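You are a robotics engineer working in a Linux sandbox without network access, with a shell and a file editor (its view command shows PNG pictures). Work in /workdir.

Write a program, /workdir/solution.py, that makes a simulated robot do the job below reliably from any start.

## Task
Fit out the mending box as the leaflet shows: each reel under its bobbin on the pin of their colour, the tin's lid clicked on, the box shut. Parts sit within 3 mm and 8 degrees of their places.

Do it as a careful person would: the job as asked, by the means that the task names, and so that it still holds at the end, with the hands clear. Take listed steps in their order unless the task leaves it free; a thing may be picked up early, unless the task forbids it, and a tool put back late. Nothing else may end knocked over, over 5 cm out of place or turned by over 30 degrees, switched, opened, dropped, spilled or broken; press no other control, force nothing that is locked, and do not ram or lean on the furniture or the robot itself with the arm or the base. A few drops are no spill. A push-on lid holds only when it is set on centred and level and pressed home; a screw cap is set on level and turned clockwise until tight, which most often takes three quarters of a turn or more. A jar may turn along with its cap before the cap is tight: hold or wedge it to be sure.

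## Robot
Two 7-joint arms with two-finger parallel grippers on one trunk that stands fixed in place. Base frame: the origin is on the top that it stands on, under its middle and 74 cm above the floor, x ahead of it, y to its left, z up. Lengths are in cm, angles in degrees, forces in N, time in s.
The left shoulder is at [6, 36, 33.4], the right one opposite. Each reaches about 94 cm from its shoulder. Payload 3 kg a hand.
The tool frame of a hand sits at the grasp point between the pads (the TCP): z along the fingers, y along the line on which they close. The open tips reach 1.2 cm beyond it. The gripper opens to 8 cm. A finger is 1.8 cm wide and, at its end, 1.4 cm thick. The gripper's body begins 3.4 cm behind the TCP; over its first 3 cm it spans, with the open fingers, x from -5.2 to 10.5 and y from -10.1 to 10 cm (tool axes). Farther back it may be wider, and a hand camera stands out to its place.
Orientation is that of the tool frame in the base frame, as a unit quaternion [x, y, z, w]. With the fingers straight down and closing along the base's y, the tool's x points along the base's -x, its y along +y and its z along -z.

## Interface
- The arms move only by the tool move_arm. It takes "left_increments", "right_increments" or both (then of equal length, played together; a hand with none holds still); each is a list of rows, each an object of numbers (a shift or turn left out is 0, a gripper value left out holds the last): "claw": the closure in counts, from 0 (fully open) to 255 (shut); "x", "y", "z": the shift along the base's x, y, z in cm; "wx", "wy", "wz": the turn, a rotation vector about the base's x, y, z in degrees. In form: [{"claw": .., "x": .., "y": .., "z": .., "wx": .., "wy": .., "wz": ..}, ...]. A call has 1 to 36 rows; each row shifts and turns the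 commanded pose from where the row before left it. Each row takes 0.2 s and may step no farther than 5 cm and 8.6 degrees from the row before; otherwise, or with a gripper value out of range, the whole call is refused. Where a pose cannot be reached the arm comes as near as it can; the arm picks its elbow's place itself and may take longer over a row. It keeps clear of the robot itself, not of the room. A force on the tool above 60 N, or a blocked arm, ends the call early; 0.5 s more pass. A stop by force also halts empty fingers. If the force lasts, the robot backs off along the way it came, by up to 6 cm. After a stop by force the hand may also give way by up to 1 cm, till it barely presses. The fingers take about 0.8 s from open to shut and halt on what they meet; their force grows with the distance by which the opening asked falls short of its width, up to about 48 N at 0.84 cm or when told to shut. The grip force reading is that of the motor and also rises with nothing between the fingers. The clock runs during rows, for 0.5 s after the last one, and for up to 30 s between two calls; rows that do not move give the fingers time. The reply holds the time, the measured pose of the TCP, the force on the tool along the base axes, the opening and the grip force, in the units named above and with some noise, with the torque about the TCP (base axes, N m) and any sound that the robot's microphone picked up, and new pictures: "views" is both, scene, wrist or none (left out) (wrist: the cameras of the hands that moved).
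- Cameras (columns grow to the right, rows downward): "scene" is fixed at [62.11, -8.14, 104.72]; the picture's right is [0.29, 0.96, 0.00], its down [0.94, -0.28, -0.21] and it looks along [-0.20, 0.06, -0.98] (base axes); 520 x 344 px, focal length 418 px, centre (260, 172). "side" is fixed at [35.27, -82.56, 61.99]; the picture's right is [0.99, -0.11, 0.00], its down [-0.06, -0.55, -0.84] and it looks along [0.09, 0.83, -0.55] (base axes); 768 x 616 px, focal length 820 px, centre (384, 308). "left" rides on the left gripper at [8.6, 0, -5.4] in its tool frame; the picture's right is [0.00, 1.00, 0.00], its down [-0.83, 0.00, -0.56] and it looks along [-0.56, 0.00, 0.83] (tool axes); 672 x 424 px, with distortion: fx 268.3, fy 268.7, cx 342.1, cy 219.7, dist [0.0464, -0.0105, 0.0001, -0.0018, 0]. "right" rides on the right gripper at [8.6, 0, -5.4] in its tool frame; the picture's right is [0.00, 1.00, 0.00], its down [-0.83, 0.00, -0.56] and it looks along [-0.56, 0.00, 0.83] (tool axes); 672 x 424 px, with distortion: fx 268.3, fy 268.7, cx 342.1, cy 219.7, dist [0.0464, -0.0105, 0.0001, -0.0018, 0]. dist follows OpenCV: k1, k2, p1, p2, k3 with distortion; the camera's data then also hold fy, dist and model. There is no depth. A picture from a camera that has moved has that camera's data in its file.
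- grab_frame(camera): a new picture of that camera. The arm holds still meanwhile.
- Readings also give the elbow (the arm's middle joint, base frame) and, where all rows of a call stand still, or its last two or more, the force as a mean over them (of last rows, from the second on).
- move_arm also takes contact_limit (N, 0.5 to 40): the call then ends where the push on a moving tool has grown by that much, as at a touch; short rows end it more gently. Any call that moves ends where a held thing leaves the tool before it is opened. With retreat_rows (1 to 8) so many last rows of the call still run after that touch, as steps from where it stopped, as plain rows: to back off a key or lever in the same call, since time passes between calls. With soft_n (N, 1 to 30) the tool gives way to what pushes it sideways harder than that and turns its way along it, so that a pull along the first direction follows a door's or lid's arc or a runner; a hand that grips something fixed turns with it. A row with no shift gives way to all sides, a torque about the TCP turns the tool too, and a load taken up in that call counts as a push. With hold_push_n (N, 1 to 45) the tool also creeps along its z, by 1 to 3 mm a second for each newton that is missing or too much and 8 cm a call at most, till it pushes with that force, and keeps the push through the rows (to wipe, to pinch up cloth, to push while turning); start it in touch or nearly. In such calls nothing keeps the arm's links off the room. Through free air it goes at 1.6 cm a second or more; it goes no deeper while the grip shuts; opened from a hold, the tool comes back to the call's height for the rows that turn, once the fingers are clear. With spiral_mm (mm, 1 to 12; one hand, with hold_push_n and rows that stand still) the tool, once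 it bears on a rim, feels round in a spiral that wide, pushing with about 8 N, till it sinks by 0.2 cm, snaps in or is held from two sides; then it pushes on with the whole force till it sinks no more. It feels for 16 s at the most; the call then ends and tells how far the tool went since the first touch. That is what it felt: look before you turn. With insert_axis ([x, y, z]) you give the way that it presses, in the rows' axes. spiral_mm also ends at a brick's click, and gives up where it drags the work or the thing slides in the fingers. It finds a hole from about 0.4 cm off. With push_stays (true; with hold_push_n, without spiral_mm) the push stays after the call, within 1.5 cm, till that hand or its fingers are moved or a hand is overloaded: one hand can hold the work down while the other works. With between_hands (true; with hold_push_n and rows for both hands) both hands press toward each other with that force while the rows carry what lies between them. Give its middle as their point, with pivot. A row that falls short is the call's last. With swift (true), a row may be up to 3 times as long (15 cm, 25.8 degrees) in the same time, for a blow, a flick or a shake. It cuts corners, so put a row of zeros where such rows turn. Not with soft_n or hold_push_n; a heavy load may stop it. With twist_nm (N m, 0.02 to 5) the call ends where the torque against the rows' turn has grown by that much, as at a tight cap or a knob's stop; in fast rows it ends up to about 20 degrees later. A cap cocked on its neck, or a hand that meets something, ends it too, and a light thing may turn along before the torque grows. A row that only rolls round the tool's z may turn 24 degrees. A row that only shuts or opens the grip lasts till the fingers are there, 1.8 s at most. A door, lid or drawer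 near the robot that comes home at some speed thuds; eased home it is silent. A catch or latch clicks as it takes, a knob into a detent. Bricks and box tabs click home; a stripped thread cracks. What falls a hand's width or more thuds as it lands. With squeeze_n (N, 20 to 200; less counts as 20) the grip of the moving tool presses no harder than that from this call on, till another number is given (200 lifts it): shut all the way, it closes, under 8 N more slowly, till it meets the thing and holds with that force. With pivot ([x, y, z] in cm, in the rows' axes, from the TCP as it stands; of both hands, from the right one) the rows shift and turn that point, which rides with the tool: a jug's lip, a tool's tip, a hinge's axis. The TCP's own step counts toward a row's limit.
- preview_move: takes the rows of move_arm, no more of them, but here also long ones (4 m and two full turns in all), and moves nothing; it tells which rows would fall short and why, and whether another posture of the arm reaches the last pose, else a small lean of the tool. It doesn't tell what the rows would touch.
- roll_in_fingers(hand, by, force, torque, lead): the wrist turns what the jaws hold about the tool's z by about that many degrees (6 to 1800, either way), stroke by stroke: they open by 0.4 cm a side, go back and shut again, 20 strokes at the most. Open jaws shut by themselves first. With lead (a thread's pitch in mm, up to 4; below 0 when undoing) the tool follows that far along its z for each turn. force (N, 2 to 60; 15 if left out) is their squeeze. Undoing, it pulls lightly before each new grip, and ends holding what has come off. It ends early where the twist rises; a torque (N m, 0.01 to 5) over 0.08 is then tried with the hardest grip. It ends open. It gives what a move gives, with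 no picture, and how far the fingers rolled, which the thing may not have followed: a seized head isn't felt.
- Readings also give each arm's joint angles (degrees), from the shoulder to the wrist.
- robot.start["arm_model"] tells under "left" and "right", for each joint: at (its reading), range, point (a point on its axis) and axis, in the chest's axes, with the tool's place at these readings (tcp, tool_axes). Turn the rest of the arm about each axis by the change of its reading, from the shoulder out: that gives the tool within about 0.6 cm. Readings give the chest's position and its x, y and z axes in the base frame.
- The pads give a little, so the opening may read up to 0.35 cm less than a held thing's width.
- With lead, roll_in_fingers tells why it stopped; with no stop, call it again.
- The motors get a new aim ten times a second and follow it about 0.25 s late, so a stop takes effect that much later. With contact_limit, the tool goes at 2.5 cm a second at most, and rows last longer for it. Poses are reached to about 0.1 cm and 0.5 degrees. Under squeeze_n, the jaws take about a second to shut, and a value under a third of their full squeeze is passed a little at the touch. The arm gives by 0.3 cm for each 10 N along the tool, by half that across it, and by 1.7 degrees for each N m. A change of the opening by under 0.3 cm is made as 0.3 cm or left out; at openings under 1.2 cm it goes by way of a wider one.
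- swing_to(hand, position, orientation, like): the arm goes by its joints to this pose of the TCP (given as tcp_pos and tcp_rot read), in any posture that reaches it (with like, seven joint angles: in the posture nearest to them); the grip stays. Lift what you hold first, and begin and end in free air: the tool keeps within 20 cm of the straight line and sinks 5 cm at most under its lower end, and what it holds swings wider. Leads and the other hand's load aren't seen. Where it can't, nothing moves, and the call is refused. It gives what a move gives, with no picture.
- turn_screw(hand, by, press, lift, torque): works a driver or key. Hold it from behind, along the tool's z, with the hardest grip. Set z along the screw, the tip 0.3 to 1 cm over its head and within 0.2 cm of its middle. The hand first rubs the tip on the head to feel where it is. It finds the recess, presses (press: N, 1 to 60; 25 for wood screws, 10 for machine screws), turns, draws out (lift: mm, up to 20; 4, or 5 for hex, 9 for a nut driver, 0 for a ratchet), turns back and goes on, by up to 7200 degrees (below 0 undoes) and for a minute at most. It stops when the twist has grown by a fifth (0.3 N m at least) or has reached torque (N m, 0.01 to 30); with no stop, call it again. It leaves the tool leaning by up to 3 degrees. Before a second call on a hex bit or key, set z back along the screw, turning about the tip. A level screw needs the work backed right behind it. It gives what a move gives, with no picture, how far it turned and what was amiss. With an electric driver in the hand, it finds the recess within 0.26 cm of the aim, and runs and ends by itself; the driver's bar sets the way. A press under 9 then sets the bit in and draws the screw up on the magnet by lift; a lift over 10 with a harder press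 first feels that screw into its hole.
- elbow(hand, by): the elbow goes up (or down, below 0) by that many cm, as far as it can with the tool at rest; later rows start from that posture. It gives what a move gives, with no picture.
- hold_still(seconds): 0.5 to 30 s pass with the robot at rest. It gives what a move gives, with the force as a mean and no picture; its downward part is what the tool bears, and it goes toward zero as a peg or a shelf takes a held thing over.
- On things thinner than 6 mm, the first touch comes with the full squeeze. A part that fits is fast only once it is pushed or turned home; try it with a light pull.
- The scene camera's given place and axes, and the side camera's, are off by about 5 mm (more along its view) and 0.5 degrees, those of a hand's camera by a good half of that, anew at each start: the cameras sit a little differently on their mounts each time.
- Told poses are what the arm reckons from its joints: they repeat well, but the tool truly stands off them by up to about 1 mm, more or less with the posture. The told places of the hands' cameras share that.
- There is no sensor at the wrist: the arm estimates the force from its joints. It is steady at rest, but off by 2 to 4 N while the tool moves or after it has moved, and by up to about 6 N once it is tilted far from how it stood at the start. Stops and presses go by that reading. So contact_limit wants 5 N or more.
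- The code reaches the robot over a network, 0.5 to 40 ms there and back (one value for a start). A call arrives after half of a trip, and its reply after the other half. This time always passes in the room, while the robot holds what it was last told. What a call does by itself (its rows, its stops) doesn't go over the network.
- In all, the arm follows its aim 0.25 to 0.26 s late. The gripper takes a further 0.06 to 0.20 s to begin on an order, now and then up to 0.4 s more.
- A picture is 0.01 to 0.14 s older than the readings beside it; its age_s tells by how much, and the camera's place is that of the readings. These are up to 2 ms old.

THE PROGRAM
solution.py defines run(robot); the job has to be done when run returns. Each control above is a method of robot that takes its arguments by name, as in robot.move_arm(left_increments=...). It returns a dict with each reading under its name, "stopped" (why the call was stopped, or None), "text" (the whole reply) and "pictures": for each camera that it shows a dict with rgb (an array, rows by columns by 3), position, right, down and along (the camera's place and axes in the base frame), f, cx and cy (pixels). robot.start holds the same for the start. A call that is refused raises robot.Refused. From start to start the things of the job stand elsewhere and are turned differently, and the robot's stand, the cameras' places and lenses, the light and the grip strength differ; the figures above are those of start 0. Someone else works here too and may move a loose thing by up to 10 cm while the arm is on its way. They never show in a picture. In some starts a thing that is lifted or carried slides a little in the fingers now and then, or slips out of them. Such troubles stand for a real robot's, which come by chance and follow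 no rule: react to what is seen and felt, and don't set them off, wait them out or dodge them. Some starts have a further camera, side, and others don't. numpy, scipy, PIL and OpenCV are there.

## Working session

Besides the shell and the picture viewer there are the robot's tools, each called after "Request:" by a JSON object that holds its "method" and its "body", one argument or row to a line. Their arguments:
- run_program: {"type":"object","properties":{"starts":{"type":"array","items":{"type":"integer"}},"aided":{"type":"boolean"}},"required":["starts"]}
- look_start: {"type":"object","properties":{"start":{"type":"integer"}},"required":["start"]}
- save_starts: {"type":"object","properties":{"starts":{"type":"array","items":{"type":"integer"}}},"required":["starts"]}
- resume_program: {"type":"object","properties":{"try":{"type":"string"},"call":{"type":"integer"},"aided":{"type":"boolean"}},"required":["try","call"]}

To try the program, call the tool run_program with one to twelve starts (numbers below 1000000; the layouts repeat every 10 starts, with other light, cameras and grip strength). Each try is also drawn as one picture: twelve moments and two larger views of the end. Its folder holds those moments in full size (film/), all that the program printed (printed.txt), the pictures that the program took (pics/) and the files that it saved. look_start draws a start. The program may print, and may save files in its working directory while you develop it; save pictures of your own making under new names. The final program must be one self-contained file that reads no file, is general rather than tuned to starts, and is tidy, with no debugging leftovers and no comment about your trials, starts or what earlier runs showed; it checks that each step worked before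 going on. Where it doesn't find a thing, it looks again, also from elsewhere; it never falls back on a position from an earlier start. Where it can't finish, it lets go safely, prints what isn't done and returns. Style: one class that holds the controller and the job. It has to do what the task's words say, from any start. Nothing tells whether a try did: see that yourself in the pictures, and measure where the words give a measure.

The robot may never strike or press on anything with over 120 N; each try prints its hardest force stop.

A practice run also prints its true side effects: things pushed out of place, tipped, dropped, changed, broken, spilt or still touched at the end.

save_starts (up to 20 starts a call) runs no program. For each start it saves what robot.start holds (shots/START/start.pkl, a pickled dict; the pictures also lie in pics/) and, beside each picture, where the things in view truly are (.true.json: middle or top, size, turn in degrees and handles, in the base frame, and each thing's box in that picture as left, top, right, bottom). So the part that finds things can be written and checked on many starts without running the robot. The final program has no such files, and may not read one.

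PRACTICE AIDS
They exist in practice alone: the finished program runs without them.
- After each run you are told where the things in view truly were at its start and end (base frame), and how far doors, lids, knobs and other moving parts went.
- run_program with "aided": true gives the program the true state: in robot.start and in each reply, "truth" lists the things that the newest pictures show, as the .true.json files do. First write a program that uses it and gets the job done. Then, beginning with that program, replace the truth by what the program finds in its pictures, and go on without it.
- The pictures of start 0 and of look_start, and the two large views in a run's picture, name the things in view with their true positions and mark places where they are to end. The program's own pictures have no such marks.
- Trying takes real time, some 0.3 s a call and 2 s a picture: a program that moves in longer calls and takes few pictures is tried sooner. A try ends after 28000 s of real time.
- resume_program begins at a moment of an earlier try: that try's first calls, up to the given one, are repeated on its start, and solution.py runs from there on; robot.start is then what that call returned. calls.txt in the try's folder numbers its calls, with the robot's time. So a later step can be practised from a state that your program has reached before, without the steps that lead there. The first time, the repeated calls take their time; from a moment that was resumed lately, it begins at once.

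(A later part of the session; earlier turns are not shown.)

Request:
{"method": "resume_program", "body": {
  "try": "025_start69",
  "call": 352,
  "aided": true
}}

```text
start 69: the program ran to its end; ended at 711 s after 119 calls; force stops 0; side effects: mb lid is still touched; picture: runs/032_start69/film.png
truly, at the start (base frame, cm): long divider middle [49.3, -5.3, 1.5], turned 41.0 degrees; short divider middle [47.4, -14.2, 1.5], turned 41.0 degrees; short divider middle [61.4, -2.2, 1.5], turned 41.0 degrees; red cotton reel middle [59.0, 28.6, 1.8], turned 41.0 degrees; red wound bobbin middle [58.6, 20.4, 0.6], turned 41.0 degrees; yellow cotton reel middle [50.3, 21.2, 1.8], turned 41.0 degrees; yellow wound bobbin middle [67.2, 27.8, 0.6], turned 41.0 degrees; green cotton reel middle [63.3, 32.3, 1.8], turned 41.0 degrees; green wound bobbin middle [54.2, 16.7, 0.6], turned 41.0 degrees; blue cotton reel middle [54.7, 24.9, 1.8], turned 41.0 degrees; blue wound bobbin middle [62.9, 24.1, 0.6], turned 41.0 degrees; pincushion middle [70.9, 21.7, 1.7], turned 41.0 degrees; round tape measure middle [59.5, 12.0, 0.9], turned 41.0 degrees; thread wax cake middle [75.8, 16.0, 0.9], turned 41.0 degrees; button tin middle [65.2, 16.9, 1.1], turned 41.0 degrees; thimble middle [66.3, 7.9, 1.1], turned 41.0 degrees
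truly, at the end (base frame, cm): long divider middle [40.6, 4.8, 2.0], turned 40.0 degrees; short divider middle [43.6, 7.4, 2.0], turned 130.0 degrees; short divider middle [37.5, 2.3, 2.0], turned 130.0 degrees; yellow cotton reel middle [33.2, 3.7, 2.3], turned 96.0 degrees; yellow wound bobbin middle [33.3, 3.8, 4.7], turned 3.0 degrees; green cotton reel middle [43.0, 11.8, 2.3], turned -58.0 degrees; green wound bobbin middle [43.0, 11.8, 4.7], turned -23.0 degrees; blue cotton reel middle [45.7, 14.1, 2.3], turned 84.0 degrees; blue wound bobbin middle [45.8, 14.1, 4.7], turned -24.0 degrees; pincushion middle [38.5, -2.3, 2.9], turned 143.0 degrees; round tape measure middle [49.2, 7.1, 1.4], turned 41.0 degrees; thread wax cake middle [39.0, 8.8, 1.9], turned -27.0 degrees; thimble middle [36.8, 6.7, 1.6], turned 35.0 degrees; wooden box lid middle [58.6, -16.6, 14.0], turned -140.0 degrees; tin lid middle [42.4, 0.2, 3.2], turned 26.0 degrees; black work board middle [44.8, 0.0, 0.0], turned 41.0 degrees
7, 7.8] [0.1, -1.1, -4.6] 3.0 None  lid [40.6, 4.9, 6.1] 0 box [40.6, 4.8, 2.7] 0
18 [-0.06  0.  ] [40.51, 4.79, 7.75] [0.4, 0.0, -1.9] 3.0 None  lid [40.5, 4.8, 6.1] 0 box [40.6, 4.8, 2.7] 0
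19 [-0.   -0.05] [40.57, 4.72, 7.79] [0.9, 0.0, -1.7] 3.0 None  lid [40.6, 4.8, 6.1] 0 box [40.6, 4.8, 2.7] 0
20 [0.02 0.04] [40.64, 4.8, 7.72] [-0.6, 0.8, -2.5] 3.0 None  lid [40.6, 4.9, 6.0] 0 box [40.6, 4.8, 2.7] 0
21 [ 0.01 -0.03] [40.63, 4.74, 7.79] [0.3, 0.2, -1.8] 3.0 None  lid [40.6, 4.8, 6.1] 0 box [40.6, 4.8, 2.7] 0
22 [0.04 0.  ] [40.69, 4.82, 7.73] [0.3, -0.6, -1.6] 3.0 None  lid [40.7, 4.9, 6.0] 0 box [40.6, 4.8, 2.7] 0
23 [0.   0.03] [40.64, 4.83, 7.84] [-0.6, -0.8, -1.9] 3.0 None  lid [40.6, 4.9, 6.2] 0 box [40.6, 4.8, 2.7] 0
24 [-0.04  0.04] [40.56, 4.84, 7.74] [0.0, -0.7, -1.9] 3.0 None  lid [40.5, 4.9, 6.1] 0 box [40.6, 4.8, 2.7] 0
25 [0.02 0.03] [40.63, 4.85, 7.75] [0.4, -1.4, -2.2] 3.0 None  lid [40.6, 4.9, 6.1] 0 box [40.6, 4.8, 2.7] 0
26 [-0.04  0.04] [40.56, 4.86, 7.78] [-0.2, 0.4, -1.2] 3.0 None  lid [40.6, 4.9, 6.1] 0 box [40.6, 4.8, 2.7] 0
27 [-0.04 -0.05] [40.6, 4.74, 7.75] [-0.6, -1.5, -1.8] 3.0 None  lid [40.6, 4.8, 6.1] 0 box [40.6, 4.8, 2.7] 0
28 [0.04 0.04] [40.61, 4.84, 7.68] [0.3, -0.5, -2.1] 3.0 None  lid [40.6, 4.9, 6.0] 0 box [40.6, 4.8, 2.7] 0
29 [ 0.05 -0.  ] [40.65, 4.79, 7.71] [-1.0, 0.6, -0.8] 3.0 None  lid [40.6, 4.8, 6.0] 0 box [40.6, 4.8, 2.7] 0
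30 [-0.03 -0.06] [40.63, 4.8, 7.77] [-0.6, -1.0, -2.5] 3.0 None  lid [40.6, 4.9, 6.1] 0 box [40.6, 4.8, 2.7] 0
31 [0.02 0.03] [40.62, 4.84, 7.68] [-2.4, -1.0, -0.1] 3.0 None  lid [40.6, 4.9, 6.0] 0 box [40.6, 4.8, 2.7] 0
32 [ 0.04 -0.03] [40.67, 4.81, 7.79] [1.2, -0.2, -1.4] 3.0 None  lid [40.7, 4.8, 6.1] 0 box [40.6, 4.8, 2.7] 0
33 [-0.03  0.02] [40.56, 4.83, 7.73] [-0.4, 1.4, -1.6] 3.0 None  lid [40.6, 4.9, 6.1] 0 box [40.6, 4.8, 2.7] 0
34 [0.04 0.06] [40.61, 4.86, 7.72] [-2.3, 1.6, -1.0] 3.0 None  lid [40.6, 4.9, 6.0] 0 box [40.6, 4.8, 2.7] 0
35 [-0.04 -0.  ] [40.55, 4.77, 7.72] [1.1, 0.8, -2.6] 3.0 None  lid [40.5, 4.8, 6.0] 0 box [40.6, 4.8, 2.7] 0
36 [ 0.05 -0.01] [40.58, 4.84, 7.75] [-0.1, 0.7, -1.5] 3.0 None  lid [40.6, 4.9, 6.1] 0 box [40.6, 4.8, 2.7] 0
37 [ 0.01 -0.06] [40.58, 4.69, 7.74] [0.0, -0.2, -1.4] 3.0 None  lid [40.6, 4.8, 6.1] 0 box [40.6, 4.8, 2.7] 0
38 [0.02 0.05] [40.62, 4.86, 7.7] [1.8, -0.1, -2.2] 3.0 None  lid [40.6, 4.9, 6.0] 0 box [40.6, 4.8, 2.7] 0
39 [0.04 0.05] [40.6, 4.86, 7.71] [2.0, 0.0, -2.8] 3.0 None  lid [40.6, 4.9, 6.0] 0 box [40.6, 4.8, 2.7] 0
```

```bash
cd /workdir && head -20 runs/032_start69/printed.txt; sed -n '/^def box_shape/,/^BOX = /p' src/b_shapes.py; grep -n "^WALL_TOP\|^LIP_TOP\|WALL_TOP, " src/b_shapes.py; sed -n '/^def kit/,$p' src/b_shapes.py
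```

```text
0 [0. 0.] [40.58, 4.77, 7.82] [1.3, 0.1, -2.6] 3.0 None stopped in row 8 ( lid [40.6, 4.8, 6.2] 1 box [40.6, 4.7, 2.7] 0
1 [-0.04  0.05] [40.53, 4.81, 7.81] [1.6, -0.6, -0.7] 3.0 None  lid [40.5, 4.8, 6.1] 1 box [40.6, 4.7, 2.7] 0
2 [-0.02 -0.01] [40.6, 4.8, 7.79] [-0.7, -0.7, -1.2] 3.0 None  lid [40.6, 4.8, 6.1] 1 box [40.6, 4.8, 2.7] 0
3 [ 0.04 -0.01] [40.61, 4.78, 7.77] [0.1, -1.1, -1.2] 3.0 None  lid [40.6, 4.8, 6.1] 1 box [40.6, 4.8, 2.7] 0
4 [ 0.01 -0.06] [40.55, 4.76, 7.77] [0.6, 1.2, -2.8] 3.0 None  lid [40.5, 4.8, 6.1] 1 box [40.6, 4.8, 2.7] 0
5 [0.03 0.  ] [40.62, 4.79, 7.75] [-1.1, -0.7, -1.8] 3.0 None  lid [40.6, 4.8, 6.1] 1 box [40.6, 4.8, 2.7] 0
6 [-0.02  0.03] [40.54, 4.81, 7.74] [0.2, 0.2, -2.4] 3.0 None  lid [40.5, 4.8, 6.1] 1 box [40.6, 4.8, 2.7] 0
7 [-0.02 -0.01] [40.59, 4.82, 7.74] [-0.1, -0.3, -2.2] 3.0 None  lid [40.6, 4.9, 6.1] 1 box [40.6, 4.8, 2.7] 0
8 [-0.04 -0.01] [40.53, 4.81, 7.76] [0.4, -0.9, -2.4] 3.0 None  lid [40.5, 4.8, 6.1] 1 box [40.6, 4.8, 2.7] 0
9 [-0.04 -0.03] [40.58, 4.83, 7.77] [-0.7, 1.5, -2.1] 3.0 None  lid [40.6, 4.8, 6.1] 1 box [40.6, 4.8, 2.7] 0
10 [ 0.03 -0.03] [40.64, 4.76, 7.77] [-0.1, -0.5, -2.3] 3.0 None  lid [40.6, 4.8, 6.1] 1 box [40.6, 4.8, 2.7] 0
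11 [-0.    0.06] [40.57, 4.84, 7.77] [-0.3, -0.6, -2.1] 3.0 None  lid [40.6, 4.9, 6.1] 1 box [40.6, 4.8, 2.7] 0
12 [0.06 0.03] [40.62, 4.84, 7.73] [0.4, 0.5, -2.5] 3.0 None  lid [40.6, 4.9, 6.0] 0 box [40.6, 4.8, 2.7] 0
13 [ 0.   -0.03] [40.61, 4.71, 7.68] [0.1, -0.1, -3.3] 3.0 None  lid [40.6, 4.8, 6.0] 0 box [40.6, 4.8, 2.7] 0
14 [-0.04  0.06] [40.53, 4.85, 7.77] [2.8, -0.8, -1.5] 3.0 None  lid [40.5, 4.9, 6.1] 1 box [40.6, 4.8, 2.7] 0
15 [ 0.   -0.05] [40.6, 4.82, 7.74] [-1.0, 0.0, -1.8] 3.0 None  lid [40.6, 4.9, 6.1] 0 box [40.6, 4.8, 2.7] 0
16 [0.01 0.03] [40.62, 4.87, 7.78] [0.4, 0.7, -1.0] 3.0 None  lid [40.6, 4.9, 6.1] 0 box [40.6, 4.8, 2.7] 0
17 [0.01 0.05] [40.59, 4.87, 7.8] [0.1, -1.1, -4.6] 3.0 None  lid [40.6, 4.9, 6.1] 0 box [40.6, 4.8, 2.7] 0
18 [-0.06  0.  ] [40.51, 4.79, 7.75] [0.4, 0.0, -1.9] 3.0 None  lid [40.5, 4.8, 6.1] 0 box [40.6, 4.8, 2.7] 0
19 [-0.   -0.05] [40.57, 4.72, 7.79] [0.9, 0.0, -1.7] 3.0 None  lid [40.6, 4.8, 6.1] 0 box [40.6, 4.8, 2.7] 0
def box_shape():
    edges = [border(12, 7.5, 0.02), border(12, 7.5, WALL_TOP, (-1, 0), (-1, 0)), border(12, 7.5, LIP_TOP),
             border(12.22, 7.72, LIP_TOP), border(12.8, 8.3, WALL_TOP)]
    patches = [patch(grid([-10.5, -5.5, -2, 2, 5.5, 10.5], [0.8], [0]), UP, "pale")]
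    blocks = [drum(PEG_X, ROW, 0, 1.4, 0.6), drum(WAX_X, ROW, 0, 0.5, 1.57)]
    edges += [hoop(WAX_X, ROW, 0.49, r) for r in (1.41, 1.57)]
    for colour, x in PINS.items():
        edges.append(hoop(x, ROW, 0.02, 1.545))
        patches.append(disc(x, ROW, 0.02, 1.545, colour))
        blocks.append(drum(x, ROW, 0, PIN_TOP, 0.35))
    for colour, (x, radius) in SEATS.items():
        edges += [hoop(x, -ROW, 0.495, r) for r in (radius, radius - 0.14)]
        patches.append(disc(x, -ROW, 0.5, radius, colour.replace("teal", "aqua")))
        blocks.append(drum(x, -ROW, 0, 0.5, radius))
    for side in (-1, 1):
        blocks += [brick(12.4 * side, 0, BOX_FOOT, WALL_TOP, 0.4, 8.3), brick(12.17 * side, 0, 0, LIP_TOP, 0.17, 7.85),
                   brick(0, 7.9 * side, BOX_FOOT, WALL_TOP, 12.8, 0.4), brick(0, 7.67 * side, 0, LIP_TOP, 12.35, 0.17)]
        for d in (-0.46, 0.46):
            blocks.append(brick(11.75 * side, d, 0, 2.4, 0.25, 0.23))
            blocks += [brick(x + d, 7.25 * side, 0, 2.4, 0.23, 0.25) for x in (-CROSSING_X, CROSSING_X)]
    return make_shape(edges, patches, blocks, "aqua", 360)


BOX = box_shape()
144:PIN_TOP, LIP_TOP, WALL_TOP, BOX_FOOT = 4.9, 3.4, 2.7, -0.52
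148:    edges = [border(12, 7.5, 0.02), border(12, 7.5, WALL_TOP, (-1, 0), (-1, 0)), border(12, 7.5, LIP_TOP),
162:        blocks += [brick(12.4 * side, 0, BOX_FOOT, WALL_TOP, 0.4, 8.3), brick(12.17 * side, 0, 0, LIP_TOP, 0.17, 7.85),
163:                   brick(0, 7.9 * side, BOX_FOOT, WALL_TOP, 12.8, 0.4), brick(0, 7.67 * side, 0, LIP_TOP, 12.35, 0.17)]
295:        thing("box's lid", BOX_LID, frame(z=WALL_TOP), (0, 0, 4.75), 3.0, LIP_TOP - WALL_TOP, 0.45)]
def kit():
    """The things to fit, in the leaflet's order.

    home: its pose in the box. grip: the usual grasp point in its own frame. entry: how far above
    its home it first meets what guides it. snug: from how far above its home it may be pushed.
    two_faced: it looks the same either way up.
    """
    def thing(name, shape, home, grip, width, entry, snug):
        two_faced = any(word in name for word in ("reel", "bobbin", "wax"))
        return Record(name=name, shape=shape, home=home, grip=grip, width=width, entry=entry, snug=snug,
                      board="divider" in name, two_faced=two_faced, pose=None, berth=None, lost=True, done=False)

    def seat(colour, z=0.02):
        return frame(SEATS[colour][0], -ROW, z)

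    long, short = divider_shape(11.95, [-CROSSING_X, CROSSING_X], 3), divider_shape(7.45, [0], 0)
    return [
        thing("long divider", long, frame(), (0, 0, 2.6), 0.4, LIP_TOP, 1.8),
        *[thing(f"{which} short divider", short, frame(x, yaw=90), (-1.7, 0, 2.6), 0.4, LIP_TOP, 1.8)
          for which, x in (("first", -CROSSING_X), ("second", CROSSING_X))],
        *[thing(f"{colour} reel", reel_shape(colour), frame(x, ROW, 0.02), (0, 0, 3.0), 2.5, PIN_TOP, 0)
          for colour, x in PINS.items()],
        *[thing(f"{colour} bobbin", bobbin_shape(colour), frame(x, ROW, 3.62), (0, 0, 1.35), 2.1, PIN_TOP - 3.6, 0)
          for colour, x in PINS.items()],
        thing("thimble", THIMBLE, frame(PEG_X, ROW), (0, 0, 1.85), 1.85, 1.4, 0),
        thing("wax cake", WAX, frame(WAX_X, ROW, 0.02), (0, 0, 1.9), 2.5, 0.5, 0),
        thing("pincushion", CUSHION, seat("purple"), (0, 0, 1.9), 4.3, 0.5, 0),
        thing("button tin", TIN, seat("teal"), (0, 0, 1.9), 4.2, 0.5, 0),
        thing("tape measure", TAPE, seat("orange"), (0, 0, 1.9), 4.4, 0.5, 0),
        thing("tin's lid", TIN_LID, seat("teal", 1.72), (0, 0, 1.35), 4.57, 0.7, 0.4),
        thing("box's lid", BOX_LID, frame(z=WALL_TOP), (0, 0, 4.75), 3.0, LIP_TOP - WALL_TOP, 0.45)]
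```

```bash
cd /workdir && for f in runs/01[5-9]_*/log.txt runs/02[01]_*/log.txt; do awk -v f=$f '/== box.s lid/{on=1} on&&/inserted|pushed/{print f, $0; getline; print "      ", $0}' $f; done | cut -c1-250 | head -70; cat dev/replay.py; cat dev/t37.py | head -40
```

```text
runs/015_start0/log.txt [v232]   inserted [ 0.04 -0.06  0.02] [-3.5, 0.6, 0.4] 2.93
       [v233]   in hand e0.56 c1.00 [-0.01 -0.01 -4.75] yaw -90.2 axis [0.1 0.1] | SLID e0.67 c1.00 [ 0.01 -0.01 -4.75] yaw -90.1 axis [-0.2  0.1]
runs/015_start3/log.txt [v149]   inserted [ 0.04 -0.03  0.02] [0.2, -2.5, -0.2] 3.01
       [v150]   in hand e0.62 c0.98 [-0.03  0.01 -4.69] yaw -90.0 axis [ 0.  -0.2] | SLID e0.63 c0.98 [-0.03  0.01 -4.69] yaw -90.0 axis [ 0.1 -0.2]
runs/015_start4/log.txt [v230]   inserted [ 0.06 -0.05 -0.02] [-1.8, -0.4, -0.8] 2.93
       [v231]   in hand e0.64 c1.00 [ 0.01  0.   -4.74] yaw -89.6 axis [ 0.4 -0.1] | SLID e0.67 c1.00 [-0.    0.   -4.74] yaw -89.7 axis [ 0.5 -0.1]
runs/015_start5/log.txt [v340]   inserted [0.02 0.06 0.01] [0.4, -0.3, -1.4] 3.00
       [v341]   in hand e0.55 c1.00 [ 0.01 -0.   -4.66] yaw -89.8 axis [-0.4 -0.1] | SLID e0.56 c1.00 [ 0.02 -0.   -4.65] yaw -89.8 axis [-0.7 -0.1]
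runs/015_start6/log.txt [v212]   inserted [ 0.01 -0.   -0.01] [0.2, -0.5, -0.9] 2.96
       [v213]   in hand e0.60 c1.00 [ 0.   -0.05 -4.76] yaw -90.1 axis [-0.   0.5] | SLID e0.62 c1.00 [-0.   -0.05 -4.74] yaw -89.7 axis [-0.2  0.5]
runs/015_start7/log.txt [v178]   inserted [-0.05 -0.01  0.01] [0.6, -0.4, -1.4] 2.92
       [v179]   in hand e0.68 c1.00 [ 0.    0.01 -4.77] yaw -90.1 axis [-0.1 -0.1] | SLID e0.68 c1.00 [ 0.    0.01 -4.76] yaw -90.1 axis [-0.1 -0.1]
runs/016_start32/log.txt [v133]   inserted [ 0.    0.09 -0.01] [-1.2, 0.0, -0.2] 2.92
       [v134]   in hand e0.65 c1.00 [-0.02 -0.   -4.83] yaw -90.3 axis [-0.  -0.1] | SLID e0.64 c1.00 [-0.03 -0.   -4.83] yaw -90.3 axis [ 0.  -0.1]
runs/016_start33/log.txt [v133]   inserted [-0.01 -0.02  0.02] [1.3, -1.2, -0.2] 2.92
       [v134]   in hand e0.59 c0.98 [-0.06  0.01 -4.79] yaw -90.0 axis [ 0.1 -0.1] | SLID e0.59 c0.98 [-0.06  0.01 -4.8 ] yaw -90.0 axis [ 0.1 -0.1]
runs/016_start34/log.txt [v146]   inserted [ 0.02 -0.03  0.  ] [-1.1, 0.3, -0.2] 2.93
       [v147]   in hand e0.52 c1.00 [ 0.01 -0.02 -4.76] yaw -90.1 axis [0.  0.1] | SLID e0.63 c1.00 [ 0.02 -0.01 -4.74] yaw -90.2 axis [-0.4  0. ]
runs/016_start35/log.txt [v133]   inserted [-0.01 -0.03  0.  ] [0.6, 0.3, -0.1] 3.00
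       [v134]   in hand e0.64 c0.99 [ 0.06 -0.01 -4.69] yaw -90.3 axis [0.1 0. ] | SLID e0.65 c0.99 [ 0.06 -0.01 -4.69] yaw -90.3 axis [ 0.1 -0. ]
runs/016_start36/log.txt [v171]   inserted [-0.03 -0.04  0.02] [0.2, 0.0, -0.7] 2.99
       [v172]   in hand e0.62 c1.00 [-0.03  0.   -4.67] yaw -90.2 axis [-0.2 -0. ] | SLID e0.62 c1.00 [-0.02  0.   -4.67] yaw -90.2 axis [-0.3  0. ]
runs/016_start37/log.txt [v158]   inserted [0.02 0.02 0.  ] [0.2, 0.5, -0.7] 2.94
       [v159]   in hand e0.58 c0.99 [ 0.04  0.   -4.78] yaw -90.0 axis [-0.5 -0. ] | SLID e0.59 c0.99 [ 0.04  0.   -4.78] yaw -90.0 axis [-0.6  0. ]
runs/016_start39/log.txt [v133]   inserted [ 0.03 -0.01  0.02] [0.5, 0.0, -0.7] 2.94
       [v134]   in hand e0.60 c1.00 [ 0.1   0.   -4.79] yaw -90.0 axis [-0.  -0.1] | SLID e0.60 c1.00 [ 0.1  0.  -4.8] yaw -89.9 axis [-0.1 -0.1]
runs/016_start40/log.txt [v133]   inserted [-0.03 -0.03  0.  ] [1.3, -0.6, -1.6] 2.94
       [v134]   in hand e0.58 c0.98 [ 0.06  0.01 -4.74] yaw -89.8 axis [-0.2 -0.1] | SLID e0.60 c0.98 [ 0.08  0.   -4.75] yaw -89.7 axis [-0.2 -0.1]
runs/016_start41/log.txt [v133]   inserted [-0.03 -0.01  0.03] [-1.3, -0.2, -0.3] 2.92
       [v134]   in hand e0.60 c0.99 [ 0.07  0.01 -4.74] yaw -89.7 axis [-0.2 -0.1] | SLID e0.61 c0.99 [ 0.07  0.01 -4.74] yaw -89.7 axis [-0.2 -0.1]
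runs/016_start42/log.txt [v133]   inserted [0.05 0.02 0.01] [-1.9, -0.8, -1.5] 2.93
       [v134]   in hand e0.56 c0.98 [-0.   -0.04 -4.77] yaw -89.9 axis [0.  0.4] | SLID e0.56 c0.98 [ 0.   -0.04 -4.77] yaw -89.8 axis [-0.   0.4]
runs/019_start44/log.txt [v144]   inserted [0.02 0.03 0.01] [1.4, 1.6, 0.5] 2.94
       [v145]   in hand e0.62 c1.00 [ 0.02  0.   -4.8 ] yaw -89.9 axis [ 0.1 -0. ] | SLID e0.64 c1.00 [ 0.03 -0.   -4.79] yaw -89.9 axis [-0.  0.]
runs/019_start45/log.txt [v144]   inserted [ 0.   -0.04 -0.02] [0.3, -0.8, 7.6] 3.00
       [v145]   in hand e0.65 c1.00 [-0.01 -0.01 -4.71] yaw -90.1 axis [-0.1  0.1] | SLID e0.66 c1.00 [-0.01 -0.01 -4.71] yaw -90.1 axis [-0.2  0. ]
runs/019_start46/log.txt [v133]   inserted [-0.04  0.04  0.07] [-2.2, 0.8, 8.9] 2.94
       [v134]   in hand e0.64 c1.00 [-0.   -0.   -4.74] yaw -90.3 axis [0.  0.1] | SLID e0.65 c1.00 [-0.   -0.   -4.75] yaw -90.3 axis [0.  0.1]
runs/019_start47/log.txt [v133]   inserted [ 0.06  0.01 -0.03] [0.0, 0.9, 2.0] 2.90
       [v134]   in hand e0.53 c0.98 [ 0.02  0.   -4.75] yaw -89.7 axis [ 0.3 -0.1] | SLID e0.54 c0.98 [ 0.02  0.   -4.76] yaw -89.7 axis [ 0.3 -0.1]
runs/019_start48/log.txt [v177]   inserted [ 0.11 -0.   -0.01] [-6.9, 1.0, 12.5] 2.95
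       [v178]   in hand e0.60 c1.00 [ 0.06 -0.03 -4.8 ] yaw -89.9 axis [-0.1  0.3] | SLID e0.63 c1.00 [ 0.06 -0.03 -4.8 ] yaw -89.9 axis [-0.1  0.4]
runs/019_start49/log.txt [v144]   inserted [-0.02  0.04  0.04] [-0.4, 0.2, -1.5] 2.94
       [v145]   in hand e0.57 c1.00 [ 0.02 -0.   -4.74] yaw -90.2 axis [-0.   0.1] | SLID e0.59 c1.00 [ 0.03 -0.   -4.74] yaw -90.3 axis [-0.2  0.1]
runs/019_start50/log.txt [v133]   inserted [0.04 0.01 0.04] [0.3, 0.3, -1.8] 2.96
       [v134]   in hand e0.50 c0.99 [ 0.01 -0.01 -4.73] yaw -90.0 axis [-0.1  0.1] | SLID e0.61 c1.00 [ 0.05 -0.02 -4.73] yaw -90.2 axis [-0.5  0.2]
runs/019_start51/log.txt [v133]   inserted [ 0.05 -0.05  0.05] [-0.9, -0.3, -1.6] 2.94
       [v134]   in hand e0.59 c1.00 [-0.1   0.01 -4.73] yaw -89.9 axis [0.1 0. ] | SLID e0.64 c1.00 [-0.09  0.   -4.74] yaw -89.9 axis [-0.1  0. ]
runs/019_start52/log.txt [v183]   inserted [0.01 0.01 0.01] [1.2, -0.7, -0.8] 2.92
       [v184]   in hand e0.60 c0.99 [ 0.05  0.01 -4.75] yaw -90.2 axis [-0.1 -0.1] | SLID e0.63 c0.99 [ 0.06  0.01 -4.75] yaw -90.2 axis [-0.3 -0.1]
runs/019_start53/log.txt [v155]   inserted [ 0.01 -0.05  0.03] [1.4, 0.8, -1.0] 3.00
       [v156]   in hand e0.59 c0.99 [ 0.03 -0.01 -4.69] yaw -90.0 axis [-0.3  0.1] | SLID e0.60 c0.99 [ 0.04 -0.01 -4.69] yaw -90.0 axis [-0.4  0.1]
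runs/019_start54/log.txt [v133]   inserted [-0.03 -0.01  0.05] [-0.5, 0.1, -1.9] 2.95
       [v134]   in hand e0.56 c0.98 [ 0.05  0.01 -4.76] yaw -90.0 axis [-0.2  0. ] | SLID e0.60 c0.98 [ 0.07  0.01 -4.76] yaw -90.0 axis [-0.5  0. ]
runs/019_start55/log.txt [v133]   inserted [ 0.05 -0.05  0.03] [0.1, 0.8, 1.0] 3.01
       [v134]   in hand e0.64 c1.00 [-0.05 -0.01 -4.66] yaw -89.6 axis [-0.   0.1] | SLID e0.65 c1.00 [-0.05 -0.01 -4.66] yaw -89.6 axis [-0.1  0.1]
runs/020_start700/log.txt [v170]   inserted [-0.05  0.01  0.08] [-1.2, -0.2, -1.5] 2.94
       [v171]   in hand e0.47 c0.97 [ 0.12  0.02 -4.7 ] yaw -95.1 axis [-0.3 -0.2] | SLID e0.53 c0.97 [ 0.11  0.02 -4.69] yaw -95.2 axis [-0.  -0.2]
runs/020_start702/log.txt [v159]   inserted [ 0.03 -0.03  0.02] [0.0, -0.7, 0.7] 2.94
       [v160]   in hand e0.57 c1.00 [ 0.05  0.01 -4.75] yaw -89.7 axis [-0.2 -0.1] | SLID e0.64 c1.00 [ 0.06 -0.   -4.74] yaw -89.7 axis [-0.4  0. ]
runs/020_start703/log.txt [v179]   inserted [ 0.   -0.02  0.06] [-0.3, 1.8, -0.7] 2.95
       [v180]   in hand e0.59 c1.00 [ 0.03 -0.01 -4.73] yaw 90.1 axis [-0.4  0. ] | SLID e0.61 c1.00 [ 0.03 -0.01 -4.73] yaw 90.2 axis [-0.4  0. ]
runs/020_start704/log.txt [v216]   inserted [ 0.02 -0.01  0.05] [-0.5, 3.3, 4.6] 2.92
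       [v217]   in hand e0.58 c1.00 [ 0.03 -0.01 -4.75] yaw -90.0 axis [-0.1  0.1] | SLID e0.59 c1.00 [ 0.04 -0.01 -4.75] yaw -90.0 axis [-0.2  0.1]
runs/020_start705/log.txt [v200]   inserted [-0.    0.02  0.02] [0.2, 1.9, -0.8] 2.93
       [v201]   in hand e0.64 c1.00 [-0.01  0.01 -4.8 ] yaw -90.0 axis [-0.3 -0.1] | SLID e0.64 c1.00 [-0.01  0.01 -4.8 ] yaw -90.0 axis [-0.3 -0.1]
runs/020_start706/log.txt [v179]   inserted [ 0.03  0.04 -0.02] [-1.1, 1.2, 2.0] 2.93
       [v180]   in hand e0.57 c1.00 [-0.07  0.   -4.76] yaw -95.7 axis [ 0.1 -0. ] | SLID e0.63 c1.00 [-0.06  0.01 -4.75] yaw -95.8 axis [-0.2 -0.1]
runs/021_start713/log.txt [v181]   inserted [-0.02  0.02  0.05] [1.5, -1.3, 0.1] 2.93
       [v182]   in hand e0.59 c1.00 [-0.02  0.01 -4.77] yaw -90.0 axis [-0.2 -0.1] | SLID e0.63 c1.00 [-0.01  0.01 -4.77] yaw -90.0 axis [-0.3 -0.1]
exec(open('/workdir/dev/lib.py').read())
def replay(d):
    """A job calibrated and surveyed from the pictures of a try of the final build."""
    fs=[f[:-4] for f in sorted(glob.glob(d+'/pics/*_left.png'))];sc=[f[:-4] for f in sorted(glob.glob(d+'/pics/*_scene.png'))]
    st=pickle.load(open('/workdir/shots/0/start.pkl','rb'))
    class R:
        start=st;n=0
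        def grab_frame(s,camera):
            if camera=='scene': return dict(pictures=dict(scene=pic(sc[-1])))
            s.n+=1;return dict(pictures=dict(left=pic(fs[s.n-1])))
    r=R();j=MendingBox(r);j.travel=j.move=j.park_right_arm=lambda *a,**k:None
    if fs[0].endswith('000_left'): r.n=1
    j.get_bearings();j.survey();j.T={t.name:t for t in j.things}
    def view(i,width=8):
        r.n=[int(f.split('/')[-1][:3]) for f in fs].index(i);j.reply['left_gripper_width']=width;return j.look()
    j.at=view
    return j
keep=note=lambda *a:None
exec(open('/workdir/dev/lib.py').read())
# locate with the believed pose shifted, as if the thing had been moved
import re,multiprocessing as mp
cv2.setNumThreads(1)
def one(d):
    K=load_run(d);rng=np.random.default_rng(int(d[-2:]));out=[];cur=None
    for l in open(d+'/log.txt'):
        m=re.search(r'== (.+?) \d',l)
        if m: cur=m[1]
        m=re.match(r'\[v(\d+)\]\s+locate',l)
        if not m: continue
        k=K[int(m[1])];j=offline(k);t=j.T[cur];v=kview(k);true=t.pose
        for r in (rng.uniform(.7,3),rng.uniform(3,10)):
            a=rng.uniform(0,6.3);dy=rng.uniform(-25,25)*rng.integers(2);t.pose=frame(r*np.cos(a),r*np.sin(a))@true@frame(yaw=dy)
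            try:
                j.locate(v,t);off=inverse(true)@t.pose;err=np.linalg.norm(off[:3,3])+abs(wrap(yaw_of(off),180))*bool(t.shape.symmetry)/5
                out.append('ok' if err<.45 else f'{d[-2:]} {cur} r{r:.1f} dy{dy:.0f} WRONG {off[:3,3]} {yaw_of(off):.0f} {LOGGED[-2:]}')
            except RuntimeError: out.append(f'{d[-2:]} {cur} r{r:.1f} dy{dy:.0f} lost {LOGGED[-1:]}')
    return out
R=sum(mp.Pool(2).map(one,sorted(glob.glob('runs/019_start4[4-9]')),1),[])
print(R.count('ok'),len(R));print('\n'.join(r[:260] for r in R if r!='ok'))
```

```bash
cd /workdir && cat > dev/t50.py <<'EOF'
import glob,re
for f in sorted(glob.glob('runs/01[5-9]_*/log.txt')+glob.glob('runs/02[01]_*/log.txt')):
    L=open(f).read().split('\n');on=False
    for i,l in enumerate(L):
        on|="== box's lid" in l
        if on and 'gripped' in l: g=l.split()[2]
        if on and 'in hand' in l: 
            last=prev if 'prev' in dir() else None;prev=l
            if 'inserted' in L[i-1] or 'pushed' in L[i-1]:
                p=lambda s:[float(x) for x in re.findall(r'-?\d+\.\d*',s.split('|')[-1])[2:]]
                a,b=p(last),p(l)
                print(f[5:18],g,L[i-1].split()[-1],[round(y-x,2) for x,y in zip(a,b)])
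EOF
python3 dev/t50.py; ls runs/025_start69/pics | grep png | tail -22 | tr '\n' ' '
```

```text
015_start0/lo 2.93 2.93 [0.03, 0.0, 0.0, 0.0, -0.3, 0.0]
015_start3/lo 3.01 3.01 [0.0, 0.0, 0.0, 0.1, 0.1, 0.0]
015_start4/lo 2.95 2.93 [-0.01, -0.01, 0.0, -0.1, 0.1, 0.1]
015_start5/lo 3.00 3.00 [0.01, -0.0, 0.02, 0.0, -0.3, 0.0]
015_start6/lo 2.96 2.96 [0.01, 0.0, 0.02, 0.4, -0.2, 0.0]
015_start7/lo 2.92 2.92 [-0.01, 0.0, 0.01, 0.0, 0.0, -0.1]
016_start32/l 2.92 2.92 [-0.01, 0.0, 0.0, 0.0, 0.0, -0.1]
016_start33/l 2.92 2.92 [0.0, 0.0, -0.01, 0.0, 0.0, 0.0]
016_start34/l 2.93 2.93 [0.01, 0.01, 0.01, -0.2, -0.4, -0.1]
016_start35/l 3.00 3.00 [0.0, 0.0, 0.01, -0.1, 0.0, -0.0]
016_start36/l 2.99 2.99 [0.01, 0.0, 0.0, 0.0, -0.1, 0.0]
016_start37/l 2.94 2.94 [0.0, 0.0, 0.0, 0.0, -0.1, 0.0]
016_start39/l 2.94 2.94 [0.01, 0.0, -0.01, 0.1, -0.1, 0.0]
016_start40/l 2.94 2.94 [0.01, -0.01, -0.01, 0.1, 0.0, 0.0]
016_start41/l 2.95 2.92 [0.01, 0.0, 0.0, 0.0, 0.0, 0.0]
016_start42/l 2.93 2.93 [0.01, 0.01, 0.0, 0.1, -0.0, -0.1]
019_start44/l 2.94 2.94 [0.01, -0.0, 0.01, 0.1, -0.1, 0.0]
019_start45/l 3.00 3.00 [0.0, 0.0, 0.0, 0.0, -0.1, -0.1]
019_start46/l 2.94 2.94 [0.01, 0.01, -0.01, 0.0, 0.0, 0.0]
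019_start47/l 2.94 2.90 [0.0, 0.0, -0.01, 0.1, 0.0, 0.0]
019_start48/l 2.95 2.95 [0.0, 0.0, 0.0, -0.1, 0.0, 0.1]
019_start49/l 2.94 2.94 [0.02, 0.0, 0.0, -0.1, -0.2, 0.0]
019_start50/l 2.95 2.96 [0.04, -0.01, 0.0, -0.1, -0.4, 0.1]
019_start51/l 2.94 2.94 [0.02, -0.01, -0.01, 0.0, -0.2, 0.0]
019_start52/l 2.96 2.92 [0.02, 0.0, 0.0, 0.1, -0.2, 0.0]
019_start53/l 3.00 3.00 [0.02, 0.0, 0.0, 0.0, -0.1, 0.0]
019_start54/l 2.95 2.95 [0.02, 0.0, 0.0, 0.0, -0.3, 0.0]
019_start55/l 3.01 3.01 [0.0, 0.0, 0.01, 0.0, -0.1, 0.0]
020_start700/ 2.94 2.94 [-0.01, 0.0, 0.01, 0.0, 0.3, 0.0]
020_start702/ 2.96 2.94 [0.01, -0.01, 0.01, 0.0, -0.3, 0.1]
020_start703/ 2.95 2.95 [-0.01, 0.0, 0.0, 0.1, 0.0, 0.0]
020_start704/ 2.92 2.92 [0.02, 0.0, 0.0, -0.1, -0.1, 0.0]
020_start705/ 2.93 2.93 [0.01, 0.0, 0.0, 0.1, 0.0, 0.0]
020_start706/ 2.98 2.93 [0.02, 0.01, 0.01, -0.4, -0.3, -0.1]
021_start713/ 2.93 2.93 [0.02, 0.0, 0.0, 0.0, -0.2, 0.0]
021_start715/ 2.93 2.93 [0.01, 0.0, -0.01, 0.1, 0.0, 0.0]
343_left.png 346_left.png 348_left.png 350_left.png 353_left.png 355_left.png 358_left.png 368_left.png 370_left.png 372_left.png 374_left.png 376_left.png 380_left.png 382_left.png 384_left.png 387_left.png 389_left.png 392_left.png 396_left.png 398_left.png 403_left.png 406_left.png 
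```

```bash
cd /workdir && sed -n '/^def turned/,/^def reel_shape/p' src/b_shapes.py; sed -n '/^def round_grips/,/^def kit/p' src/b_shapes.py; cat dev/lib.py; cat dev/build.py; cat dev/x_drops.py; ls dev/x_* dev/dbg* 2>/dev/null; grep -n "TIN\b\|TIN_LID" src/*.py | cut -c1-150
```

```text
def turned(key, profile, drums):
    """A round thing from its profile, foot to top: (radius, height, crease, colour up to the next)."""
    corners = np.array([p[:2] for p in profile], float)
    runs = np.diff(corners, axis=0)
    normals = unit(runs[:, ::-1] * [1, -1])
    edges, patches = [], []
    for i, (radius, z, crease, colour) in enumerate(profile):
        before, after = normals[max(i - 1, 0)], normals[min(i, len(runs) - 1)]
        if radius > 0:
            edges.append(hoop(0, 0, z, radius, before, after, crease))
        if i == len(runs):
            break
        length = np.linalg.norm(runs[i])
        if abs(after[0]) > 0.3 and length > 0.3:
            out = radials(72)
            faces = [after[0] * radials(72, side) + after[1] * UP for side in (-0.5, 0.5)]
            for share in np.linspace(0, 1, int(length / 0.25) + 2)[1:-1]:
                r, h = corners[i] + share * runs[i]
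                edges.append(edge_rows(r * out + h * UP, runs[i][0] * out + runs[i][1] * UP, *faces, 0))
        if colour:
            for k, share in enumerate(np.linspace(0, 1, int(length / 0.7) + 3)[1:-1]):
                r, h = corners[i] + share * runs[i]
                out = radials(12, k / 2)
                patches.append(patch(r * out + h * UP, after[0] * out + after[1] * UP, colour))
    return make_shape(edges, patches, [drum(0, 0, *d) for d in drums], key, 0)


def reel_shape(colour):
def round_grips(thing):
    """Grips on a round thing: from above, aslant if it does not stand upright, and by its two ends."""
    shape, yaws = thing.shape, range(0, 360, 9)
    grips = [make_grip(frame(z=thing.grip[2] + lift, yaw=yaw) @ frame(aside), thing.width, 3 * (lift + abs(aside)))
             for yaw, lift, aside in grid(yaws, [0, 0.3, 0.5], [0, -0.45, 0.45])]
    pitches = [pitch for pitch in range(-180, 180, 5) if abs(pitch) > 5 and tilt_of(thing.pose) > 5]
    for yaw, pitch, lift in grid(yaws, pitches, [0.3, 0.65, 1.0]):
        pose = frame(z=shape.blocks[0].pose[2, 3], yaw=yaw, lean=(0, pitch, 0)) @ frame(z=lift)
        grips.append(make_grip(pose, thing.width, 1 + abs(pitch) / 20 + lift))
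    for yaw, lift in grid(yaws, [0.4, 1.1, shape.half[0] + 0.1, shape.half[0] + 0.5]):
        grips.append(make_grip(frame(*shape.middle, yaw, (90, 0, 0)) @ frame(z=lift), shape.height, 7 + lift))
    return grips


def grips_on(thing):
    if thing.shape is BOX_LID:
        return [make_grip(frame(*thing.grip, yaw), thing.width, 0) for yaw in (-90, 90)]
    return board_grips(thing) if thing.board else round_grips(thing)


def kit():
import json,time,glob,pickle,sys
exec(''.join(open('/workdir/src/'+f).read() for f in sorted(__import__('os').listdir('/workdir/src')) if f.endswith('.py')))
np.set_printoptions(precision=2,suppress=True,linewidth=170)
def pic(p):
    c=json.load(open(p+'.json'));c['rgb']=cv2.imread(p+'.png')[...,::-1].copy();return c
def draw(view,items,sc=2):
    im=cv2.resize(view.image[...,::-1].clip(0,255).astype(np.uint8),None,fx=sc,fy=sc,interpolation=cv2.INTER_CUBIC)
    for it in items:
        sh,pose=it[:2];rows=outline(view,sh,pose,it[2] if len(it)>2 else ())
        for u,v in (project(view,carry(pose,rows[:,:3]))+.5)*sc-.5: cv2.circle(im,(int(u*16),int(v*16)),14,(255,0,255),-1,cv2.LINE_AA,4)
    return im
def true_box(s):
    L=[t for f in glob.glob(f'/workdir/shots/{s%10}/pics/*.true.json') for t in json.load(open(f))['things'] if t['name']=='long divider'][0]
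    return frame(*L['centre'][:2],L['foot_top_z'][0]+.52,L['yaw'])@frame(0,13)

def load_run(d):
    K=pickle.load(open(d+'/kept.pkl','rb'))
    fs=sorted(glob.glob(d+'/pics/*_left.png'))
    fs=fs[len(fs)-len(K):]
    for k,f in zip(K,fs): k['file']=f[:-4]
    if 'gains' not in K[0] and len(K)>5:
        L=[]
        for k in K[:5]:
            v=kview(k);v.pose=k['hand']@K[5]['mount'];floor = grid(span(10, 0.25), span(1, 0.5), [0]);pose=K[5]['box']
            L+=list(pixel_values(v.image, project(v, carry(pose, floor[in_sight(v, BOX, pose, floor, [])]))))
        for k in K: k['gains']=LINING/np.median(L,axis=0)
    return K
def kview(k):
    v=make_view(pic(k['file']),k['pose'],blocks_at(k['hand'],finger_blocks(k['width'])),k.get('gains',1));v.hand=k['hand'];return v
def crop(view,shape,pose,blocks=(),half=70,size=420,over=True):
    u,v=project(view,carry(pose,shape.middle)).astype(int);sc=size//(2*half)
    im=draw(view,[(shape,pose,blocks)] if over else [],sc)
    im=cv2.copyMakeBorder(im,size,size,size,size,cv2.BORDER_CONSTANT)
    u=int(np.clip(u,0,671));v=int(np.clip(v,0,423))
    return im[size+v*sc-size//2:size+v*sc+size//2,size+u*sc-size//2:size+u*sc+size//2].copy()
def sheet(ims,cols,out):
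    while len(ims)%cols: ims.append(np.zeros_like(ims[0]))
    cv2.imwrite(out,np.vstack([np.hstack(ims[i:i+cols]) for i in range(0,len(ims),cols)]))
TRUE={'pincushion':'pincushion','tape measure':'round tape measure','wax cake':'thread wax cake','button tin':'button tin','thimble':'thimble'}
for c in PINS: TRUE[c+' reel']=c+' cotton reel';TRUE[c+' bobbin']=c+' wound bobbin'
def dropped(pattern):
    out=[]
    for d in sorted(glob.glob(pattern)):
        K=load_run(d);names=[]
        for k in K:
            if k.get('dropped') and k['dropped'] not in names: names.append(k['dropped'])
        for n in names:
            ks=[k for k in K if k.get('dropped')==n];tr=None
            for k in ks:
                T=k['truth'];T=T['things'] if isinstance(T,dict) else T
                tr=next((t for t in T or [] if t['name']==TRUE.get(n)),tr)
            out.append((d,n,ks,tr))
    return out

def log(*parts):
    out, parts = [], list(parts)
    while parts:
        p = parts.pop(0)
        if isinstance(p, list) and p and isinstance(p[0], Record):
            ref = parts.pop(0) if parts and getattr(parts[0], "shape", None) == (4, 4) else np.eye(4)
            for s in p:
                d = inverse(ref) @ s.pose
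                out.append(f"e{s.edges:.2f} c{s.colours:.2f} n{s.seen} {d[:3, 3]} yaw {yaw_of(d):.0f}")
        else: out.append(f"{p:.2f}" if isinstance(p, float) else str(p))
    LOGGED.append(' '.join(out))
LOGGED=[]
def offline(k):
    """A job without a robot, in the state of a kept record."""
    j=MendingBox.__new__(MendingBox);j.things=kit();j.box=k['box'];j.mount=k['mount'];j.hand=j.aim=k['hand'];j.held=None;j.feet=k.get('feet',[])
    st=pickle.load(open('/workdir/shots/0/start.pkl','rb'));j.robot=Record(start=st);j.reply=dict(left_gripper_width=k['width'])
    j.shoulders={s:np.array(st['arm_model'][s]['point'][0][:2]) for s in ('left','right')}
    j.lay_out_room(k['mat']@frame(z=-BOX_FOOT));j.T={t.name:t for t in j.things}
    for t in j.things: t.pose=k['poses'][t.name];t.lost=t.name in k['lost'];t.done=t.name in k['done']
    return j

LAYOUT={"box's lid":(-27,-5,90),'long divider':(0,-13,0),'first short divider':(11.2,-18.5,0),'second short divider':(-7.2,-18.5,0),"tin's lid":(27.5,-14,0),'tape measure':(19,-6.5,0),'pincushion':(34,-6.5,0),'button tin':(26.5,-6.5,0),'red reel':(29.4,6.5,0),'yellow reel':(18,6.5,0),'green reel':(35.1,6.5,0),'blue reel':(23.7,6.5,0),'wax cake':(34,-14,0),'thimble':(21.5,-14,0),'red bobbin':(23.7,.5,0),'yellow bobbin':(35.1,.5,0),'green bobbin':(18,.5,0),'blue bobbin':(29.4,.5,0)}
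def surveys():
    """start -> (records of the four survey views, records before)"""
    f='/workdir/dev/surveys.pkl';out=pickle.load(open(f,'rb')) if __import__('os').path.exists(f) else {}
    for d in sorted(glob.glob('/workdir/runs/*_start*'),reverse=True):
        s=int(d.split('start')[-1])
        if s in out: continue
        try: K=load_run(d)
        except Exception: continue
        for i,k in enumerate(K[:16]):
            if k.get('mat') is not None and i+3<len(K) and np.abs((inverse(k['mat'])@k['hand'])[:3,3]-[31,-6,16]).max()<.5:
                out[s]=(K[i:i+4],K[:i]);break
    pickle.dump(out,open(f,'wb'));return dict(sorted(out.items()))
import os,sys
src=''.join(open('/workdir/src/'+f).read() for f in sorted(os.listdir('/workdir/src')) if f.endswith('.py'))
if 'final' in sys.argv: src=''.join(l for l in src.splitlines(True) if '#DBG' not in l)
else:
    src+=open('/workdir/dev/debug_tail.py').read()
    for extra in sys.argv[1:]: src+=open(extra).read()
compile(src,'solution.py','exec');open('/workdir/solution.py','w').write(src)


_work, _play = MendingBox.work_on, MendingBox.play
_DROP = Record(armed=False, dice=None)


def _playing(self, rows, **options):
    if _DROP.armed and self.held and len(rows) > 9 and not options:
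        _DROP.armed = False
        n = min(len(rows), 32)
        at = int(_DROP.dice.integers(int(0.3 * n), n))
        rows = rows[:at + 4]
        rows[at]["claw"] = self.claw(self.width + 0.6)
        thing, self.held = self.held, None
        _play(self, rows, **options)
        self.aim = self.hand
        thing.pose, thing.lost = frame(*self.hand[:2, 3], self.mat[2, 3]), True
        raise RuntimeError("DROPPED")
    return _play(self, rows, **options)


def _working(self, thing):
    if _DROP.dice is None:
        _DROP.dice = np.random.default_rng(int(self.robot.start["pictures"]["left"]["rgb"].sum()))
    _DROP.armed = _DROP.dice.random() < CHANCE(thing)
    if CHANCE(thing) >= 0:
        _work(self, thing)


MendingBox.work_on, MendingBox.play = _working, _playing
dev/x_boards.py
dev/x_discs.py
dev/x_dividers.py
dev/x_dropdata.py
dev/x_drops.py
dev/x_lid.py
dev/x_preview.py
dev/x_round.py
src/b_shapes.py:180:TIN = turned("teal", [(0, 0, 0, "teal"), (2.0, 0, 0, ""), (2.1, 0.12, 1, "teal"), (2.1, 1.65, 1, ""),
src/b_shapes.py:187:TIN_LID = turned("teal", [(0, 0, 0, "teal"), (1.98, 0, 1, ""), (2.28, 0, 1, "teal"), (2.28, 0.85, 0, ""),
src/b_shapes.py:292:        thing("button tin", TIN, seat("teal"), (0, 0, 1.9), 4.2, 0.5, 0),
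src/b_shapes.py:294:        thing("tin's lid", TIN_LID, seat("teal", 1.72), (0, 0, 1.35), 4.57, 0.7, 0.4),
src/d_job.py:783:        self.clicked &= thing.shape is not TIN_LID
src/d_job.py:791:                self.push_home(goal, 0 if thing.shape is TIN_LID else thing.snug)
src/d_job.py:794:                if proud < (thing.snug if thing.shape is TIN_LID else 0.22):
src/d_job.py:858:            if self.clicked or thing.shape is not TIN_LID:
src/d_job.py:909:        if not self.clicked if thing.shape is TIN_LID else views and not self.near_home(thing, thing.pose):
```

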